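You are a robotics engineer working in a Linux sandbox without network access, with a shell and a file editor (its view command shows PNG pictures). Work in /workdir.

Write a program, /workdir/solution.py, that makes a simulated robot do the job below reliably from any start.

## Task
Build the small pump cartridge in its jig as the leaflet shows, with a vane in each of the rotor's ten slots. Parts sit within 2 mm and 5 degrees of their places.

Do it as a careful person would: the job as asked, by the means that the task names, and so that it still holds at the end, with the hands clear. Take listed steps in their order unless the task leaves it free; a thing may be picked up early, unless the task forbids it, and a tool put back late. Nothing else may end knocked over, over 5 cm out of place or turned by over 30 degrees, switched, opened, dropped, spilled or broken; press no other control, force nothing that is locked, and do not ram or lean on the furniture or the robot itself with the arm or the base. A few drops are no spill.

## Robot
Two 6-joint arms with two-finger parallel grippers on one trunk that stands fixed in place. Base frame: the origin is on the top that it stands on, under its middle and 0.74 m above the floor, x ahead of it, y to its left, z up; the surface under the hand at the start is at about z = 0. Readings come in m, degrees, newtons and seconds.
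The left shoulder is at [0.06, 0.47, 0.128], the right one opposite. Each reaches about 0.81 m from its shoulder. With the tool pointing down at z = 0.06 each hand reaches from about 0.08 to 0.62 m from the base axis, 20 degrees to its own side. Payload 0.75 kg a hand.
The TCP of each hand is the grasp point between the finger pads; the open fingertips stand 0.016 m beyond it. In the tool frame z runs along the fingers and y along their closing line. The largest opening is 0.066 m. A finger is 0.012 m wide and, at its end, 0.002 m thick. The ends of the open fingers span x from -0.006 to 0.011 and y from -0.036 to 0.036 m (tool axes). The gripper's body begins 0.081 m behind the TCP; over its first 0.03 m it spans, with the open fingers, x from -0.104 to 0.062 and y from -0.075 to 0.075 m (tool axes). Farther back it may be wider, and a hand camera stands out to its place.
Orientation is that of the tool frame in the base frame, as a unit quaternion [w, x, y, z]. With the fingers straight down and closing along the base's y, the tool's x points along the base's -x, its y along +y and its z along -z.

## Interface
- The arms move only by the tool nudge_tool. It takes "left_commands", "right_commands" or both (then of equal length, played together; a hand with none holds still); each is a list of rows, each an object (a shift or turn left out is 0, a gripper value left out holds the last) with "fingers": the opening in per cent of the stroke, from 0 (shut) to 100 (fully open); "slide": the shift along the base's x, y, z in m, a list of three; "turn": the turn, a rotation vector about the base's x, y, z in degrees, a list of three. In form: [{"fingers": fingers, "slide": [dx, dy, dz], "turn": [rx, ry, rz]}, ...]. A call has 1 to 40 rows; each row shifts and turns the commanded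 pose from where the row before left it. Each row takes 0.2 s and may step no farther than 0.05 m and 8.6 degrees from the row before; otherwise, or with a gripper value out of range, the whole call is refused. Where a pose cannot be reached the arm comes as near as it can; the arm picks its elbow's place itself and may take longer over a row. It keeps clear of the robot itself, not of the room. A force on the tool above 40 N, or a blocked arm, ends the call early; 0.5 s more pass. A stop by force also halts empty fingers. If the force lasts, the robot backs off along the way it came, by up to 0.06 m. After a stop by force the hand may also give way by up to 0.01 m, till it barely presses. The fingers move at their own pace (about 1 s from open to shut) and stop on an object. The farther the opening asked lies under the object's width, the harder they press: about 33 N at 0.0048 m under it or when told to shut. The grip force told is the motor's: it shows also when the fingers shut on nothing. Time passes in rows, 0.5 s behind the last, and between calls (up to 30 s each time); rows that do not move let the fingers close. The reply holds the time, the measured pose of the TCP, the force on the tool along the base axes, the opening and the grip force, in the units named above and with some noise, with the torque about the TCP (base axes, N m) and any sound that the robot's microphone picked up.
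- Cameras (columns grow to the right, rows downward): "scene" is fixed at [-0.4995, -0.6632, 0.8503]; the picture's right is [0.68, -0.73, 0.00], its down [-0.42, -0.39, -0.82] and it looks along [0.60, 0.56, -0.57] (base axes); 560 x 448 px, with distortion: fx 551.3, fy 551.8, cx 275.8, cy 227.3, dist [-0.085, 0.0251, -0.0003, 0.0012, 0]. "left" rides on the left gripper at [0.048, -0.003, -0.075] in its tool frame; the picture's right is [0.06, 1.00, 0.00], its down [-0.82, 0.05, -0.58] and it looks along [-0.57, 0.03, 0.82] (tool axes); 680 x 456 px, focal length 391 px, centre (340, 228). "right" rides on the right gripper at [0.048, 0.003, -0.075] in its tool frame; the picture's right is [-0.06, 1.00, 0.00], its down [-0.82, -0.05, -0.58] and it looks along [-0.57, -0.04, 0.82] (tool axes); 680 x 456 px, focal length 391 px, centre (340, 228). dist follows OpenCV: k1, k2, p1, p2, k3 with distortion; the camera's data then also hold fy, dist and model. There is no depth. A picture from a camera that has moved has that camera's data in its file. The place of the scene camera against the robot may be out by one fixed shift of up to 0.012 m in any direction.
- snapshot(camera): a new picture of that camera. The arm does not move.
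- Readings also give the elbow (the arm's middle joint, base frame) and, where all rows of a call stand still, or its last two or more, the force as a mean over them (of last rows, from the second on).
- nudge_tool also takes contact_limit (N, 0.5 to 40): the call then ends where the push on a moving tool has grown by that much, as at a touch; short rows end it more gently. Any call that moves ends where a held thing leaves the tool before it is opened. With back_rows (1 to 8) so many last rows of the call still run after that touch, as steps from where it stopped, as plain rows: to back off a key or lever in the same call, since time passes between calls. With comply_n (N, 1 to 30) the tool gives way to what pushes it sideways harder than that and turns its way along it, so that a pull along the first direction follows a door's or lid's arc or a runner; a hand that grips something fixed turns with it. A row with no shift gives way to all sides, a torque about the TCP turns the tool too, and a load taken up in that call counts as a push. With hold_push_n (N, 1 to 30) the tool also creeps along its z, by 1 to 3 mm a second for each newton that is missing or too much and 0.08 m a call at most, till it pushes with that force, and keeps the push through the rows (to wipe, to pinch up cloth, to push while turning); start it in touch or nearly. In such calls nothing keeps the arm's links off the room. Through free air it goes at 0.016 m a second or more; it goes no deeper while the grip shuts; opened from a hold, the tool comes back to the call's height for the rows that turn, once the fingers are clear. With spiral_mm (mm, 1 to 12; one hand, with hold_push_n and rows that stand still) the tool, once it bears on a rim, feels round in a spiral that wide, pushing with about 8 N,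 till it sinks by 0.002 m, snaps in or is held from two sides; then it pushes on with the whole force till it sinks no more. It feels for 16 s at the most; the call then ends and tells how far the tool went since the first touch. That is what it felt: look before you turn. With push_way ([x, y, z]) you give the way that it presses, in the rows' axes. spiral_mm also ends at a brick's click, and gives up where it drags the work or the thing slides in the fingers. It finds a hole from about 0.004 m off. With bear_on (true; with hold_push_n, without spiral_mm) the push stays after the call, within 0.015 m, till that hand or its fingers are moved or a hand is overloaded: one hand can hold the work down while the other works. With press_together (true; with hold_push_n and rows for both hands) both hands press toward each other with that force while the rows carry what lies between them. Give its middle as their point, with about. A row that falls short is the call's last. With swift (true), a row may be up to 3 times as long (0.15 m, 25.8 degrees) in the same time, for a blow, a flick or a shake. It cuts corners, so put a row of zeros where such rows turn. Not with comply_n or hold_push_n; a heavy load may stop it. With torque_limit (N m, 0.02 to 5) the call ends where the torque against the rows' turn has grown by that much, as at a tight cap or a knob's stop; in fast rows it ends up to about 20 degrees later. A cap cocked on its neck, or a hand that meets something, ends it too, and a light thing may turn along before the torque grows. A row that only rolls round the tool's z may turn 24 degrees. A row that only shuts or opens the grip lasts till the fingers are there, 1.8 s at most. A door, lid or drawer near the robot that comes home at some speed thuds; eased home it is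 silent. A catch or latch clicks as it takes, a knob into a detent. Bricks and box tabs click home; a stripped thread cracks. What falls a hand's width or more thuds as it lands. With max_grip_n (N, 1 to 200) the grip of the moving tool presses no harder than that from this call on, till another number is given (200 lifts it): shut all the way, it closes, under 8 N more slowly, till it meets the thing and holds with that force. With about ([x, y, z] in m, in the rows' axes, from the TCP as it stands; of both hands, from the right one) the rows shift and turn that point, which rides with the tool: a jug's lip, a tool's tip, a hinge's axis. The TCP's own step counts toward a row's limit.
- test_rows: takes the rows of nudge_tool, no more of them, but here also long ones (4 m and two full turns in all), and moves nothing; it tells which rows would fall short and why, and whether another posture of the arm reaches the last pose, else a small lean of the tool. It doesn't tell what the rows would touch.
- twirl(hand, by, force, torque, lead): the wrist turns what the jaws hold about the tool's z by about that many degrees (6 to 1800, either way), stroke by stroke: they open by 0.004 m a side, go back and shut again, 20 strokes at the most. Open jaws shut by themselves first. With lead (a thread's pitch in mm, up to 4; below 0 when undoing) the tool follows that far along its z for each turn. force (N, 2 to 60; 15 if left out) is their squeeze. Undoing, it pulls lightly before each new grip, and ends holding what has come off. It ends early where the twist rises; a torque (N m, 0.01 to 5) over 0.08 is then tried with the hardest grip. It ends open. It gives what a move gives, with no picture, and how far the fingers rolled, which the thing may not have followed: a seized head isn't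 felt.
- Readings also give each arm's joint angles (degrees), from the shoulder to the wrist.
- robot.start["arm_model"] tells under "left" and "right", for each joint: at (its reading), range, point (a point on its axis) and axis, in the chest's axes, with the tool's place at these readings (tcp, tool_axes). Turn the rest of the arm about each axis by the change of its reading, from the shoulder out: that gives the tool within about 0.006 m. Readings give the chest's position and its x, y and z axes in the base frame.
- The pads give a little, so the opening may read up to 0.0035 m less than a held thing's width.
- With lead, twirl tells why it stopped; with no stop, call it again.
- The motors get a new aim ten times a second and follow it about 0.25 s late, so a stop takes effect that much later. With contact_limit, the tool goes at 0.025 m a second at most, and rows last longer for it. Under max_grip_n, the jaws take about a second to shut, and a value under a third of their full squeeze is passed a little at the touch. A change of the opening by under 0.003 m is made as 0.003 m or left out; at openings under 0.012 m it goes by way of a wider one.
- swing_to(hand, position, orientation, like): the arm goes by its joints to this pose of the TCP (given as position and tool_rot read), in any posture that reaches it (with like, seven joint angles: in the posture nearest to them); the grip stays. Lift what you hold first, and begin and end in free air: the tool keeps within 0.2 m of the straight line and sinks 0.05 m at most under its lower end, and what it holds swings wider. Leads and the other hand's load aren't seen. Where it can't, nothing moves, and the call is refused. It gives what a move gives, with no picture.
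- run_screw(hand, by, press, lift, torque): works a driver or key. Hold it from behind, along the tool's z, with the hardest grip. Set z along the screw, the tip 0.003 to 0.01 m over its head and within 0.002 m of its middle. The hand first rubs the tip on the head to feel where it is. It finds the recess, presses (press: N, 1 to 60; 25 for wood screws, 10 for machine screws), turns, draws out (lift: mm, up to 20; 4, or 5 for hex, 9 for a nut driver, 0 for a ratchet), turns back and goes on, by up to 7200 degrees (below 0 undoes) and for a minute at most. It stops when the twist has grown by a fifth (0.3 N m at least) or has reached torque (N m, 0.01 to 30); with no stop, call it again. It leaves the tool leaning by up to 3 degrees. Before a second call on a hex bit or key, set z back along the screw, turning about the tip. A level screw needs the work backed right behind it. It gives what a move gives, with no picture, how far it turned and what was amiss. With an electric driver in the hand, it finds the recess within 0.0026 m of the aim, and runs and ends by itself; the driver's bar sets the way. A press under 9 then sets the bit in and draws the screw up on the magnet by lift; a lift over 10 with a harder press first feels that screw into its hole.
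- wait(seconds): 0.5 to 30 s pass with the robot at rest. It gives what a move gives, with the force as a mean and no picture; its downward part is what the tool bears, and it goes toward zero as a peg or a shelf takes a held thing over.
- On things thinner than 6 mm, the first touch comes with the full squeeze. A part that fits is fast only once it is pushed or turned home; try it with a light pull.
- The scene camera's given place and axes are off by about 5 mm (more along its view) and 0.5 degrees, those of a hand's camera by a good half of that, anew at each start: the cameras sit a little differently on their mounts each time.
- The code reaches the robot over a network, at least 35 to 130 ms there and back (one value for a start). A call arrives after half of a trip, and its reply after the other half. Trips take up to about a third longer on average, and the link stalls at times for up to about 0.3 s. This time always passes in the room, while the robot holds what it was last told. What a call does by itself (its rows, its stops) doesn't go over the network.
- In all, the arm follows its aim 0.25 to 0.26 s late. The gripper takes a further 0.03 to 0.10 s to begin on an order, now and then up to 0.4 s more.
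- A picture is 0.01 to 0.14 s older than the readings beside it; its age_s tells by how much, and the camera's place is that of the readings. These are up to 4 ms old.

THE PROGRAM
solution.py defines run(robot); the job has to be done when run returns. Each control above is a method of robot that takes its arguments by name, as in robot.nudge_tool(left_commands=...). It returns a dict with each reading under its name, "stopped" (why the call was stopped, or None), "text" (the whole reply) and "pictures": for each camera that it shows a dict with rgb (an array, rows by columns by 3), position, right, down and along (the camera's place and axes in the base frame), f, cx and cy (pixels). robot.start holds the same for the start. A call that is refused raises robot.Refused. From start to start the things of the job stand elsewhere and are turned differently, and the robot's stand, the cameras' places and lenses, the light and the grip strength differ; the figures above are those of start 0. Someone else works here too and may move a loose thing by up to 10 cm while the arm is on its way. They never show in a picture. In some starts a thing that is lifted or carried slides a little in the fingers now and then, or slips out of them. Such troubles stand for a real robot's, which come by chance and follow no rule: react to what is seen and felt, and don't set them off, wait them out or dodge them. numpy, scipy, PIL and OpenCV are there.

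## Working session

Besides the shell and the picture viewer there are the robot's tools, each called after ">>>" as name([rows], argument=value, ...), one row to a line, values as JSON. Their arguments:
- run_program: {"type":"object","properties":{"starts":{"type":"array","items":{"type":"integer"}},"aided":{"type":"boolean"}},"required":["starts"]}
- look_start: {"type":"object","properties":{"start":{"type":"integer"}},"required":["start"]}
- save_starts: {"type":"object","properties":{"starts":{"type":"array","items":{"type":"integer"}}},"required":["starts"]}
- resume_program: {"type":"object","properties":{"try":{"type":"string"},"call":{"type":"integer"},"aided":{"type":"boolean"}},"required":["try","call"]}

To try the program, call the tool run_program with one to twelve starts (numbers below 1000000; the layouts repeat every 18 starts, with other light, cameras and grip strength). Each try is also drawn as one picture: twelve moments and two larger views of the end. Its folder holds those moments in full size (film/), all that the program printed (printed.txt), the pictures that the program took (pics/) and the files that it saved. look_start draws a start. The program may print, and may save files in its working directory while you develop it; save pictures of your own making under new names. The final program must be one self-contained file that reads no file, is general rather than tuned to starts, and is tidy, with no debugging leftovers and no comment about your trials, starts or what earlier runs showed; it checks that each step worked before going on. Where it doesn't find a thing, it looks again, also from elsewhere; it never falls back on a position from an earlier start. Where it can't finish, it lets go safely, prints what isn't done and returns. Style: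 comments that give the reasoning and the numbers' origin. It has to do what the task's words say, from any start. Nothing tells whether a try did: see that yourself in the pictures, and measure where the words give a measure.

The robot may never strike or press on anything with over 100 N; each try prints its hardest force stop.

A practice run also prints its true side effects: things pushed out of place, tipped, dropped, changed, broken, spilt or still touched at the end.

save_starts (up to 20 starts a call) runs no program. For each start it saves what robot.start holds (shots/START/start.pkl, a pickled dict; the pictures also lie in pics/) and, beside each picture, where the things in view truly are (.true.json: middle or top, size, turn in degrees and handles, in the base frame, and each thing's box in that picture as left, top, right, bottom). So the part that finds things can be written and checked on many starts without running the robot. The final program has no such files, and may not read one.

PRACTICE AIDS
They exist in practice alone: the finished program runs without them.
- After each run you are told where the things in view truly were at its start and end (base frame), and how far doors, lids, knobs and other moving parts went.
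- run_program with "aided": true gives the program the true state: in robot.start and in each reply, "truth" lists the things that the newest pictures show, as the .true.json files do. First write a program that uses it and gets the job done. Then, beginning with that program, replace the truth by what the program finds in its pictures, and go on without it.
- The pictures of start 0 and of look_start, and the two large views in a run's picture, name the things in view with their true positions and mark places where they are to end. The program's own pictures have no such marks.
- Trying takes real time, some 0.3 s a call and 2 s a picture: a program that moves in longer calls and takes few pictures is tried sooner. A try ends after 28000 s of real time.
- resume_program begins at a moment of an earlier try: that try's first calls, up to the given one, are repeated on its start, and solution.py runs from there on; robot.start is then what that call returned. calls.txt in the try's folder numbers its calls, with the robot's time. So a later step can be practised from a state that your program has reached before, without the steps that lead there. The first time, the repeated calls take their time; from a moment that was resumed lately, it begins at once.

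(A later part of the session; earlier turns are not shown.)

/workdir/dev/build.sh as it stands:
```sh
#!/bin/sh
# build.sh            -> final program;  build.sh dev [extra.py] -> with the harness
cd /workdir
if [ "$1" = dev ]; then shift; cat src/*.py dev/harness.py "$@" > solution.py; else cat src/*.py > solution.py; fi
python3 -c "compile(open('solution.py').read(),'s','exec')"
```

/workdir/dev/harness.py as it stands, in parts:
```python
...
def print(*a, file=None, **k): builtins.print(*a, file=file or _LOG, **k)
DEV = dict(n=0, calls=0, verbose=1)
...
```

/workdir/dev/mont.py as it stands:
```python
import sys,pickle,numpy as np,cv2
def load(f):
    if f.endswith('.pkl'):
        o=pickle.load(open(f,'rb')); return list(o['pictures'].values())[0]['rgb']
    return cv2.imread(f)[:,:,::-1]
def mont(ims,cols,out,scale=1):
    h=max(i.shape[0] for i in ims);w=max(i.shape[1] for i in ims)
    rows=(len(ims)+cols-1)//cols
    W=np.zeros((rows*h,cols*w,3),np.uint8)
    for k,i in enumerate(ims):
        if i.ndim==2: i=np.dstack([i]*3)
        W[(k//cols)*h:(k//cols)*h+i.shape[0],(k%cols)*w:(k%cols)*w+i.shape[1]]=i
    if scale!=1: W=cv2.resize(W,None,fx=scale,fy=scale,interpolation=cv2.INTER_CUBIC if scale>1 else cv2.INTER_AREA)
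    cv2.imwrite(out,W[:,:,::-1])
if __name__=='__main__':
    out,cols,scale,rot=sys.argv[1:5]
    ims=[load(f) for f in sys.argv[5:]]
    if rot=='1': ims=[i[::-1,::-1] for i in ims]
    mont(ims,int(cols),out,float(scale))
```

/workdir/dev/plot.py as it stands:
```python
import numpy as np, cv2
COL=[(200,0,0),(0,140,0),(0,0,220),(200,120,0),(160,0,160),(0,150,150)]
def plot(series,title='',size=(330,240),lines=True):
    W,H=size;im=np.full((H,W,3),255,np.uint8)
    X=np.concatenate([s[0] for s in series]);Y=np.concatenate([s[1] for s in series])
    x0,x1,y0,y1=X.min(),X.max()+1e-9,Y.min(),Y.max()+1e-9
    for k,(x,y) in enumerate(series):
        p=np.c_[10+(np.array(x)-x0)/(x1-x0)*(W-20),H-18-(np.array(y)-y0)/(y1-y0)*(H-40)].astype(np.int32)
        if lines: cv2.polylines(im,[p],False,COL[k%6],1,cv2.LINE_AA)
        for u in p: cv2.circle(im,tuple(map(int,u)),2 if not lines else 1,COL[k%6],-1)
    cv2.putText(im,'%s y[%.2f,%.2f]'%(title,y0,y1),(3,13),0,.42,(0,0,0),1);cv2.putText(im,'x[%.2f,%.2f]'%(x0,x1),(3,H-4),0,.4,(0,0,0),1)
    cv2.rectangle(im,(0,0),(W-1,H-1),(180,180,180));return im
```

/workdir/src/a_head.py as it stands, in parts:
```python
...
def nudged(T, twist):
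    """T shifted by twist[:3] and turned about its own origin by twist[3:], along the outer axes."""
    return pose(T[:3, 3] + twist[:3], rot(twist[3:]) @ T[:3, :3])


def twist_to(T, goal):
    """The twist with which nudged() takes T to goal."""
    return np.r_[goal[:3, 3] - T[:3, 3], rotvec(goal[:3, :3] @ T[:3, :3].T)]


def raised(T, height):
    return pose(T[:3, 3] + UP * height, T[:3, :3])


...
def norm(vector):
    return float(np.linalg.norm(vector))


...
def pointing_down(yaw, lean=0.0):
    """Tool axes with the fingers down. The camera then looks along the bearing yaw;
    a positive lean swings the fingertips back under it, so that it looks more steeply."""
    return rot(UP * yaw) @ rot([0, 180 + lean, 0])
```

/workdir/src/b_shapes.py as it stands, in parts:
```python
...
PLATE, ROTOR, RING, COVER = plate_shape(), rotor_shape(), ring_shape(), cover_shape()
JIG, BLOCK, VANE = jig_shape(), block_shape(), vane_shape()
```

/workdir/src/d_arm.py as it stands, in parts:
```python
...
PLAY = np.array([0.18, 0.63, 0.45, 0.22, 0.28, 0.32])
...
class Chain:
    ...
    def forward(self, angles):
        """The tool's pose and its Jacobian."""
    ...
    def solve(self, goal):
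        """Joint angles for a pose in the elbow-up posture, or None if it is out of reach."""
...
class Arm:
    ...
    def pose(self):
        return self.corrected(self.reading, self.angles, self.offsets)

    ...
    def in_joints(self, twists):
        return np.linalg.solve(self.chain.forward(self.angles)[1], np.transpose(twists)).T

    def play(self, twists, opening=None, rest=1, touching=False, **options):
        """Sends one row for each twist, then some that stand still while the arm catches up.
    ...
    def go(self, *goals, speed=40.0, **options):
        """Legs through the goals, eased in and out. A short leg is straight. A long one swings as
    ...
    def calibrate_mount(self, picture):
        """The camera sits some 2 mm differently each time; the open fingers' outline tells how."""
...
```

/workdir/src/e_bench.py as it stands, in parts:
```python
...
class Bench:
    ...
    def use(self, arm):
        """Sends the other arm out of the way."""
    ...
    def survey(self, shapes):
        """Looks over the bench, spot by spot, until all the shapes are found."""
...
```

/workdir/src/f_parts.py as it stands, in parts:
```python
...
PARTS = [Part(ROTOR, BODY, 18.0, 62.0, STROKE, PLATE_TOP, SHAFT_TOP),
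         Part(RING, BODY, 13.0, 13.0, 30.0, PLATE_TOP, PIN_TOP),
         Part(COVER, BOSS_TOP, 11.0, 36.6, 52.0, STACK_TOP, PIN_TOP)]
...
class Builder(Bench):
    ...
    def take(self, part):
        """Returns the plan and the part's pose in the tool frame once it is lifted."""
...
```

>>> run_program(starts=[0,5])

```text
start 0: the program ran to its end; ended at 31 s after 20 calls; force stops 0; side effects: none; picture: runs/015_start0/film.png
truly, at the start (base frame, m): slotted rotor middle [0.333, 0.179, 0.017], turned 109.0 degrees; small cam ring middle [0.122, 0.123, 0.017], turned 135.0 degrees; inlet cover middle [0.39, 0.047, 0.014], turned 22.0 degrees; small vane middle [0.156, -0.067, 0.021], turned 19.0 degrees; small vane middle [0.166, -0.096, 0.021], turned 19.0 degrees; small vane middle [0.175, -0.124, 0.021], turned 19.0 degrees; small vane middle [0.185, -0.152, 0.021], turned 19.0 degrees; small vane middle [0.195, -0.181, 0.021], turned 19.0 degrees; small vane middle [0.192, -0.055, 0.021], turned 19.0 degrees; small vane middle [0.201, -0.083, 0.021], turned 19.0 degrees; small vane middle [0.211, -0.112, 0.021], turned 19.0 degrees; small vane middle [0.221, -0.14, 0.021], turned 19.0 degrees; small vane middle [0.231, -0.168, 0.021], turned 19.0 degrees; outlet plate middle [0.27, 0.05, 0.041], turned -90.0 degrees; leaflet middle [0.573, 0.087, 0.133], turned -91.0 degrees; vane block middle [0.193, -0.118, 0.008], turned -71.0 degrees
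truly, at the end (base frame, m): slotted rotor middle [0.333, 0.179, 0.017], turned 109.0 degrees; small cam ring middle [0.122, 0.123, 0.017], turned 135.0 degrees; inlet cover middle [0.39, 0.047, 0.014], turned 22.0 degrees; small vane middle [0.156, -0.067, 0.021], turned 19.0 degrees; small vane middle [0.166, -0.096, 0.021], turned 19.0 degrees; small vane middle [0.175, -0.124, 0.021], turned 19.0 degrees; small vane middle [0.185, -0.152, 0.021], turned 19.0 degrees; small vane middle [0.195, -0.181, 0.021], turned 19.0 degrees; small vane middle [0.192, -0.055, 0.021], turned 19.0 degrees; small vane middle [0.201, -0.083, 0.021], turned 19.0 degrees; small vane middle [0.211, -0.112, 0.021], turned 19.0 degrees; small vane middle [0.221, -0.14, 0.021], turned 19.0 degrees; small vane middle [0.231, -0.168, 0.021], turned 19.0 degrees; outlet plate middle [0.27, 0.05, 0.041], turned -90.0 degrees; vane block middle [0.193, -0.118, 0.008], turned -71.0 degrees; leaflet middle [0.573, 0.087, 0.133], turned -91.0 degrees

start 5: the program ran to its end; ended at 47 s after 26 calls; force stops 0; side effects: none; picture: runs/015_start5/film.png
truly, at the start (base frame, m): slotted rotor middle [0.04, 0.198, 0.017], turned -147.0 degrees; small cam ring middle [0.302, 0.461, 0.017], turned -63.0 degrees; inlet cover middle [0.293, 0.291, 0.014], turned 155.0 degrees; small vane middle [0.205, -0.033, 0.021], turned 23.0 degrees; small vane middle [0.216, -0.06, 0.021], turned 23.0 degrees; small vane middle [0.228, -0.088, 0.021], turned 23.0 degrees; small vane middle [0.24, -0.116, 0.021], turned 23.0 degrees; small vane middle [0.251, -0.143, 0.021], turned 23.0 degrees; small vane middle [0.24, -0.018, 0.021], turned 23.0 degrees; small vane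 middle [0.251, -0.045, 0.021], turned 23.0 degrees; small vane middle [0.263, -0.073, 0.021], turned 23.0 degrees; small vane middle [0.275, -0.101, 0.021], turned 23.0 degrees; small vane middle [0.286, -0.128, 0.021], turned 23.0 degrees; outlet plate middle [0.27, 0.15, 0.041], turned -90.0 degrees; vane block middle [0.245, -0.08, 0.008], turned -67.0 degrees; leaflet middle [0.535, 0.079, 0.133], turned -71.0 degrees
truly, at the end (base frame, m): slotted rotor middle [0.04, 0.198, 0.017], turned -147.0 degrees; small cam ring middle [0.302, 0.461, 0.017], turned -63.0 degrees; inlet cover middle [0.293, 0.291, 0.014], turned 155.0 degrees; small vane middle [0.205, -0.033, 0.021], turned 23.0 degrees; small vane middle [0.216, -0.06, 0.021], turned 23.0 degrees; small vane middle [0.228, -0.088, 0.021], turned 23.0 degrees; small vane middle [0.24, -0.116, 0.021], turned 23.0 degrees; small vane middle [0.251, -0.143, 0.021], turned 23.0 degrees; small vane middle [0.24, -0.018, 0.021], turned 23.0 degrees; small vane middle [0.251, -0.045, 0.021], turned 23.0 degrees; small vane middle [0.263, -0.073, 0.021], turned 23.0 degrees; small vane middle [0.275, -0.101, 0.021], turned 23.0 degrees; small vane middle [0.286, -0.128, 0.021], turned 23.0 degrees; vane block middle [0.245, -0.08, 0.008], turned -67.0 degrees; outlet plate middle [0.27, 0.15, 0.041], turned -90.0 degrees; leaflet middle [0.535, 0.079, 0.133], turned -71.0 degrees
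```

```bash
cd /workdir && cat runs/015_start0/log.txt
```

```text
Traceback (most recent call last):
  File "solution.py", line 1013, in run
    out.setdefault('R'+mode,[]).append(trial(R,pose([270+rng.normal()*20,[20,100][k//2%2],140],pointing_down(rng.uniform(40,80))),mode))
                                       ~~~~~^^^^^^^^^^^^^^^^^^^^^^^^^^^^^^^^^^^^^^^^^^^^^^^^^^^^^^^^^^^^^^^^^^^^^^^^^^^^^^^^^^^^^^^^^^^
  File "solution.py", line 994, in trial
    a.go(nudged(G,np.r_[rng.normal(size=2)*30,30,0,0,0]),raised(G,12),speed=20);E=[]
    ~~~~^^^^^^^^^^^^^^^^^^^^^^^^^^^^^^^^^^^^^^^^^^^^^^^^^^^^^^^^^^^^^^^^^^^^^^^
  File "solution.py", line 601, in go
    raise Trouble(f"the {self.side} arm cannot reach {np.round(goal[:3, 3])}")
<run_path>.Trouble: the right arm cannot reach [298.  48. 170.]
```

```bash
cd /workdir && sed -i 's/\[20,100\]\[k\/\/2%2\],140\],pointing_down(rng.uniform(40,80))/[0,70][k\/\/2%2],140],pointing_down(rng.uniform(50,80),[0,-25][k\/\/2%2])/' dev/x5.py && dev/build.sh dev dev/x5.py && cat > dev/i4.py <<'EOF'
from lib import *
from plot import plot
ims=[]
for run in sys.argv[1:]:
    o,log=pickle.load(open(f'/workdir/runs/{run}/out.pkl','rb'));print(run)
    for k,v in o.items():
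        E=np.array(v);print(k.ljust(9),'xy',np.sqrt((E[:,:,:2]**2).sum(2).mean(0)),'\n          z ',np.sqrt((E[:,:,2]**2).mean(0)),'ang',np.sqrt((E[:,1:,3:]**2).sum(2).mean()).round(2))
    for side in('right','left'):
        L=[l for l in log if l[0]==side]
        if not L: continue
        W,M=np.array([l[2] for l in L]),np.array([l[3] for l in L]);print(side,'res',(W-M).std(0))
        ims+=[plot([(np.clip(W[:,j],-.8,.8),np.clip(M[:,j],-.8,.8)),([-.8,.8],[-.8,.8])],side+str(j),(230,200),False) for j in range(6)]
mont(ims,6,'/workdir/pics/m1.png')
EOF
```

```text
(no output)
```

>>> run_program(starts=[0,6])

```text
start 0: the program ran to its end; ended at 145 s after 108 calls; force stops 0; side effects: none; picture: runs/016_start0/film.png
truly, at the start (base frame, m): slotted rotor middle [0.333, 0.179, 0.017], turned 109.0 degrees; small cam ring middle [0.122, 0.123, 0.017], turned 135.0 degrees; inlet cover middle [0.39, 0.047, 0.014], turned 22.0 degrees; small vane middle [0.156, -0.067, 0.021], turned 19.0 degrees; small vane middle [0.166, -0.096, 0.021], turned 19.0 degrees; small vane middle [0.175, -0.124, 0.021], turned 19.0 degrees; small vane middle [0.185, -0.152, 0.021], turned 19.0 degrees; small vane middle [0.195, -0.181, 0.021], turned 19.0 degrees; small vane middle [0.192, -0.055, 0.021], turned 19.0 degrees; small vane middle [0.201, -0.083, 0.021], turned 19.0 degrees; small vane middle [0.211, -0.112, 0.021], turned 19.0 degrees; small vane middle [0.221, -0.14, 0.021], turned 19.0 degrees; small vane middle [0.231, -0.168, 0.021], turned 19.0 degrees; outlet plate middle [0.27, 0.05, 0.041], turned -90.0 degrees; leaflet middle [0.573, 0.087, 0.133], turned -91.0 degrees; vane block middle [0.193, -0.118, 0.008], turned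 -71.0 degrees
truly, at the end (base frame, m): slotted rotor middle [0.333, 0.179, 0.017], turned 109.0 degrees; small cam ring middle [0.122, 0.123, 0.017], turned 135.0 degrees; inlet cover middle [0.39, 0.047, 0.014], turned 22.0 degrees; small vane middle [0.156, -0.067, 0.021], turned 19.0 degrees; small vane middle [0.166, -0.096, 0.021], turned 19.0 degrees; small vane middle [0.175, -0.124, 0.021], turned 19.0 degrees; small vane middle [0.185, -0.152, 0.021], turned 19.0 degrees; small vane middle [0.195, -0.181, 0.021], turned 19.0 degrees; small vane middle [0.192, -0.055, 0.021], turned 19.0 degrees; small vane middle [0.201, -0.083, 0.021], turned 19.0 degrees; small vane middle [0.211, -0.112, 0.021], turned 19.0 degrees; small vane middle [0.221, -0.14, 0.021], turned 19.0 degrees; small vane middle [0.231, -0.168, 0.021], turned 19.0 degrees; outlet plate middle [0.27, 0.05, 0.041], turned -90.0 degrees; vane block middle [0.193, -0.118, 0.008], turned -71.0 degrees; leaflet middle [0.573, 0.087, 0.133], turned -91.0 degrees

start 6: the program ran to its end; ended at 154 s after 108 calls; force stops 0; side effects: none; picture: runs/016_start6/film.png
truly, at the start (base frame, m): slotted rotor middle [0.291, 0.164, 0.017], turned -179.0 degrees; small cam ring middle [0.256, 0.321, 0.017], turned -69.0 degrees; inlet cover middle [0.421, 0.179, 0.014], turned 174.0 degrees; small vane middle [0.171, -0.055, 0.021], turned -38.0 degrees; small vane middle [0.134, -0.102, 0.021], turned -38.0 degrees; small vane middle [0.115, -0.125, 0.021], turned -38.0 degrees; small vane middle [0.096, -0.149, 0.021], turned -38.0 degrees; small vane middle [0.182, -0.102, 0.021], turned -38.0 degrees; outlet plate middle [0.27, 0.05, 0.041], turned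 -90.0 degrees; leaflet middle [0.604, -0.055, 0.133], turned -91.0 degrees; vane block middle [0.148, -0.114, 0.008], turned -128.0 degrees; box of nitrile gloves middle [0.62, -0.48, 0.033], turned -98.0 degrees
truly, at the end (base frame, m): slotted rotor middle [0.291, 0.164, 0.017], turned -179.0 degrees; small cam ring middle [0.256, 0.321, 0.017], turned -69.0 degrees; inlet cover middle [0.421, 0.179, 0.014], turned 174.0 degrees; small vane middle [0.171, -0.055, 0.021], turned -38.0 degrees; small vane middle [0.134, -0.102, 0.021], turned -38.0 degrees; small vane middle [0.115, -0.125, 0.021], turned -38.0 degrees; small vane middle [0.096, -0.149, 0.021], turned -38.0 degrees; small vane middle [0.201, -0.078, 0.021], turned -38.0 degrees; small vane middle [0.182, -0.102, 0.021], turned -38.0 degrees; outlet plate middle [0.27, 0.05, 0.041], turned -90.0 degrees; vane block middle [0.148, -0.114, 0.008], turned -128.0 degrees; leaflet middle [0.604, -0.055, 0.133], turned -91.0 degrees; lid middle [0.62, 0.61, 0.153], turned -80.0 degrees
```

```bash
cd /workdir && tail -n 3 runs/016_start0/log.txt; cd dev; python3 i4.py 016_start0 016_start6
```

```text
    raise Trouble(f"the {self.side} arm cannot reach {np.round(goal[:3, 3])}")
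<run_path>.Trouble: the right arm cannot reach [280.  45. 170.]

016_start0
Rfull     xy [1.1  0.91 1.03 1.39 1.64 1.36 1.05 0.68 1.01 0.99] 
          z  [2.68 1.32 1.47 2.91 2.42 2.33 1.57 1.86 1.89 1.24] ang 0.38
Rlazy     xy [1.85 1.09 0.95 0.9  0.85 0.73 0.67 0.79 0.79 0.97] 
          z  [4.08 1.88 1.54 2.03 1.31 1.93 2.93 3.4  4.98 6.61] ang 0.78
right res [0.07 0.2  0.44 0.17 0.38 0.34]
016_start6
Rfull     xy [0.96 1.27 0.76 0.86 0.88 0.61 0.98 0.79 0.8  0.51] 
          z  [2.89 2.34 1.97 1.81 1.48 2.42 1.44 1.18 2.15 2.  ] ang 0.36
Rlazy     xy [2.08 1.77 1.37 1.03 0.84 0.77 0.7  1.04 0.95 0.63] 
          z  [4.26 2.26 2.84 2.28 1.29 1.48 1.83 2.85 4.37 5.63] ang 0.87
right res [0.08 0.2  0.43 0.2  0.41 0.35]
```

View /workdir/pics/m1.png

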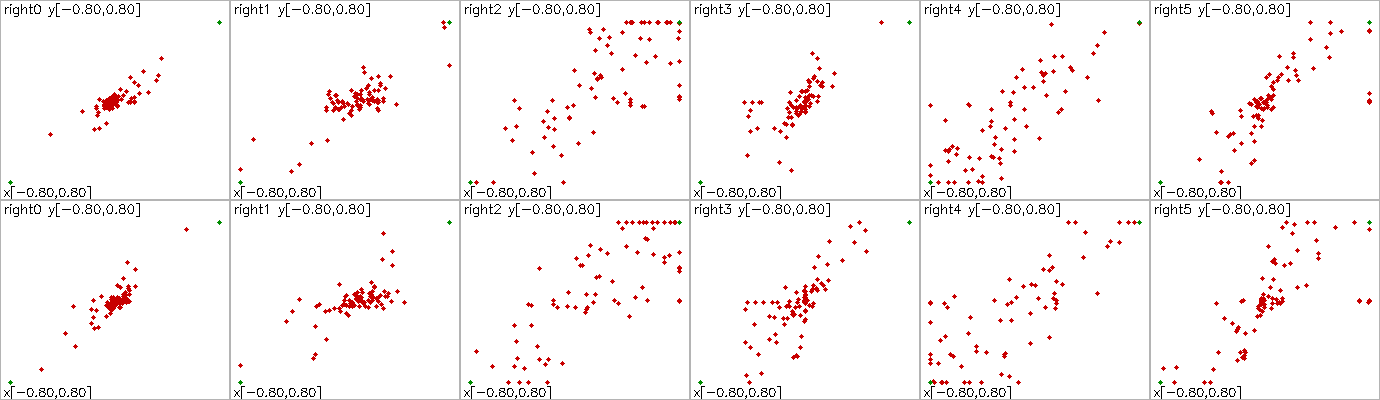

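```bash
cd /workdir && cat > dev/x5.py <<'EOF'

def run(robot):
    b=Builder(robot);L,R=b.arms;rng=np.random.default_rng(0);out={};log=[]
    def trial(a,G,mode):
        a.go(nudged(G,np.r_[rng.normal(size=2)*15,30,0,0,0]),raised(G,12),speed=20);E=[]
        def mv(goal):
            m=twist_to(a.pose,goal);m[2]=min(m[2],0)
            J=a.chain.forward(a.angles)[1];want=a.in_joints(m);play=PLAY.copy()
            if mode=='plain': play*=0
            if mode=='soft':
                W=np.array([1,1,.5,.8,.8,.8]);pen=np.array([.5,.5,.3,.3,.3,.1])
                for it in range(2):
                    want=np.linalg.solve((J.T*W**2)@J+np.diag(pen**2),(J.T*W**2)@m)
                    if it==0: pen=np.where(want*a.lead<0,np.array([2,12,2,.6,.6,.3]),pen)
                play[1]=0
            sg=np.sign(want);kick=sg*np.maximum(play-sg*a.lead,0)*np.clip(abs(want)/.12,0,1)
            T0,l0=a.reading,a.lead.copy();n=int(norm(m[:3])/3)+1
            a.play([J@kick]+[J@want/n]*n);E.append(twist_to(goal,a.pose));log.append((a.side,mode,want,a.in_joints(twist_to(T0,a.reading)),l0))
        mv(raised(G,6))
        for i in range(4): mv(raised(G,3-i))
        for i in range(4): G=raised(G,-3);mv(G)
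        return E
    try:
        DEV['verbose']=0
        for a in b.arms:a.calibrate_mount(robot.start['pictures'][a.side])
        b.survey([JIG,ROTOR])
        b.use(R)
        for k in range(18):
            mode=['plain','kick','soft'][k%3]
            out.setdefault('R'+mode,[]).append(trial(R,pose([260+rng.normal()*10,[-10,70][k//3%2],130],pointing_down(rng.uniform(50,80),[0,-25][k//3%2])),mode))
        plan,held,view=b.take(PARTS[0]);a=plan.arm
        for k in range(18):
            mode=['plain','kick','soft'][k%3]
            out.setdefault('load'+mode,[]).append(trial(a,pose([270+rng.normal()*20,[50,150][k//3%2],160],pointing_down(rng.uniform(-80,-40))),mode))
    except Exception: print(traceback.format_exc())
    pickle.dump((out,log),open('out.pkl','wb'))
EOF
dev/build.sh dev dev/x5.py
```

```text
(no output)
```

>>> run_program(starts=[0,6])

```text
start 0: the program ran to its end; ended at 580 s after 402 calls; force stops 0; side effects: vc rotor is still touched; picture: runs/017_start0/film.png
truly, at the start (base frame, m): slotted rotor middle [0.333, 0.179, 0.017], turned 109.0 degrees; small cam ring middle [0.122, 0.123, 0.017], turned 135.0 degrees; inlet cover middle [0.39, 0.047, 0.014], turned 22.0 degrees; small vane middle [0.156, -0.067, 0.021], turned 19.0 degrees; small vane middle [0.166, -0.096, 0.021], turned 19.0 degrees; small vane middle [0.175, -0.124, 0.021], turned 19.0 degrees; small vane middle [0.185, -0.152, 0.021], turned 19.0 degrees; small vane middle [0.195, -0.181, 0.021], turned 19.0 degrees; small vane middle [0.192, -0.055, 0.021], turned 19.0 degrees; small vane middle [0.201, -0.083, 0.021], turned 19.0 degrees; small vane middle [0.211, -0.112, 0.021], turned 19.0 degrees; small vane middle [0.221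, -0.14, 0.021], turned 19.0 degrees; small vane middle [0.231, -0.168, 0.021], turned 19.0 degrees; outlet plate middle [0.27, 0.05, 0.041], turned -90.0 degrees; leaflet middle [0.573, 0.087, 0.133], turned -91.0 degrees; vane block middle [0.193, -0.118, 0.008], turned -71.0 degrees
truly, at the end (base frame, m): slotted rotor middle [0.266, 0.15, 0.134], turned 135.0 degrees; small cam ring middle [0.122, 0.123, 0.017], turned 135.0 degrees; inlet cover middle [0.39, 0.047, 0.014], turned 22.0 degrees; small vane middle [0.156, -0.067, 0.021], turned 19.0 degrees; small vane middle [0.166, -0.096, 0.021], turned 19.0 degrees; small vane middle [0.175, -0.124, 0.021], turned 19.0 degrees; small vane middle [0.185, -0.152, 0.021], turned 19.0 degrees; small vane middle [0.195, -0.181, 0.021], turned 19.0 degrees; small vane middle [0.192, -0.055, 0.021], turned 19.0 degrees; small vane middle [0.201, -0.083, 0.021], turned 19.0 degrees; small vane middle [0.211, -0.112, 0.021], turned 19.0 degrees; small vane middle [0.221, -0.14, 0.021], turned 19.0 degrees; small vane middle [0.231, -0.168, 0.021], turned 19.0 degrees; outlet plate middle [0.27, 0.05, 0.041], turned -90.0 degrees; vane block middle [0.193, -0.118, 0.008], turned -71.0 degrees; leaflet middle [0.573, 0.087, 0.133], turned -91.0 degrees

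start 6: the program ran to its end; ended at 619 s after 408 calls; force stops 0; side effects: vc rotor is still touched; picture: runs/017_start6/film.png
truly, at the start (base frame, m): slotted rotor middle [0.291, 0.164, 0.017], turned -179.0 degrees; small cam ring middle [0.256, 0.321, 0.017], turned -69.0 degrees; inlet cover middle [0.421, 0.179, 0.014], turned 174.0 degrees; small vane middle [0.171, -0.055, 0.021], turned -38.0 degrees; small vane middle [0.134, -0.102, 0.021], turned -38.0 degrees; small vane middle [0.115, -0.125, 0.021], turned -38.0 degrees; small vane middle [0.096, -0.149, 0.021], turned -38.0 degrees; small vane middle [0.182, -0.102, 0.021], turned -38.0 degrees; outlet plate middle [0.27, 0.05, 0.041], turned -90.0 degrees; leaflet middle [0.604, -0.055, 0.133], turned -91.0 degrees; vane block middle [0.148, -0.114, 0.008], turned -128.0 degrees; box of nitrile gloves middle [0.62, -0.48, 0.033], turned -98.0 degrees
truly, at the end (base frame, m): slotted rotor middle [0.272, 0.154, 0.131], turned -109.0 degrees; small cam ring middle [0.256, 0.321, 0.017], turned -69.0 degrees; inlet cover middle [0.421, 0.179, 0.014], turned 174.0 degrees; small vane middle [0.171, -0.055, 0.021], turned -38.0 degrees; small vane middle [0.134, -0.102, 0.021], turned -38.0 degrees; small vane middle [0.115, -0.125, 0.021], turned -38.0 degrees; outlet plate middle [0.27, 0.05, 0.041], turned -90.0 degrees; vane block middle [0.148, -0.114, 0.008], turned -128.0 degrees; leaflet middle [0.604, -0.055, 0.133], turned -91.0 degrees; box of nitrile gloves middle [0.62, -0.48, 0.033], turned -98.0 degrees
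```

```bash
cd /workdir && tail -n 3 runs/017_start0/log.txt; cd dev; python3 i4.py 017_start0 017_start6
```

```text
at grasp [-0.42 -0.02 -0.86  0.16  0.08 -0.26]
gripped 61.800000000000004 [-0.12  0.28 -1.06  0.16  0.08 -0.26] [ 2.  -2.1  6.8]
held 61.800000000000004 [-0.08 -1.22 -1.03 -1.4  -0.19 -0.03] [  1.7  -1.4 -11.7] (341.9 179.0 71.0)
017_start0
Rplain    xy [1.64 1.55 1.12 0.69 0.75 1.24 0.84 1.23 1.18] 
          z  [6.38 2.32 3.09 3.01 2.88 2.38 2.52 2.72 2.82] ang 0.4
Rkick     xy [1.27 0.73 0.85 1.   0.74 1.13 1.37 1.17 0.94] 
          z  [6.09 4.11 3.71 3.3  1.94 0.49 1.94 2.36 1.25] ang 0.36
Rsoft     xy [0.93 1.25 0.93 0.99 0.96 1.11 0.72 0.6  1.12] 
          z  [5.59 3.5  3.42 2.75 2.27 1.15 1.15 1.62 1.35] ang 0.52
loadplain xy [0.89 0.82 0.92 0.58 0.76 0.7  1.02 1.1  0.82] 
          z  [7.39 5.54 4.9  4.28 3.37 1.29 2.95 1.4  1.3 ] ang 0.3
loadkick  xy [1.38 1.14 1.1  1.   0.79 0.97 0.96 0.6  0.78] 
          z  [4.76 2.6  2.23 1.44 0.94 1.29 0.75 1.88 1.63] ang 0.29
loadsoft  xy [0.64 1.11 0.67 0.83 1.01 1.1  0.81 0.97 0.84] 
          z  [4.3  3.26 2.33 2.23 1.68 0.38 1.15 0.94 1.37] ang 0.56
right res [0.08 0.21 0.27 0.2  0.28 0.25]
left res [0.09 0.16 0.23 0.16 0.23 0.22]
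017_start6
Rplain    xy [2.06 1.03 1.03 1.15 0.55 0.8  1.11 0.99 1.21] 
          z  [7.3  3.38 2.1  1.43 1.08 2.39 1.85 1.99 2.74] ang 0.34
Rkick     xy [1.   0.83 0.67 1.03 0.53 1.28 1.28 1.02 1.24] 
          z  [8.03 4.86 4.14 2.61 1.75 1.68 1.2  2.42 1.45] ang 0.36
Rsoft     xy [1.35 1.   0.47 0.63 0.71 0.95 1.02 0.88 0.58] 
          z  [7.52 5.65 5.32 4.81 4.7  2.42 1.55 0.9  1.95] ang 0.57
loadplain xy [1.62 0.55 0.74 1.25 1.45 1.36 1.04 1.04 0.95] 
          z  [7.8  5.99 5.43 4.98 3.7  2.24 1.5  2.95 1.58] ang 0.36
loadkick  xy [1.5  0.9  1.08 0.64 0.85 1.06 0.92 0.77 1.08] 
          z  [4.64 3.56 2.56 2.38 1.74 1.61 0.72 1.27 0.75] ang 0.31
loadsoft  xy [1.47 1.2  1.22 0.85 0.69 0.92 0.97 0.61 0.48] 
          z  [4.59 3.2  2.82 2.17 1.59 0.8  1.71 0.94 1.62] ang 0.66
right res [0.09 0.2  0.27 0.18 0.26 0.25]
left res [0.09 0.18 0.27 0.14 0.26 0.21]
```

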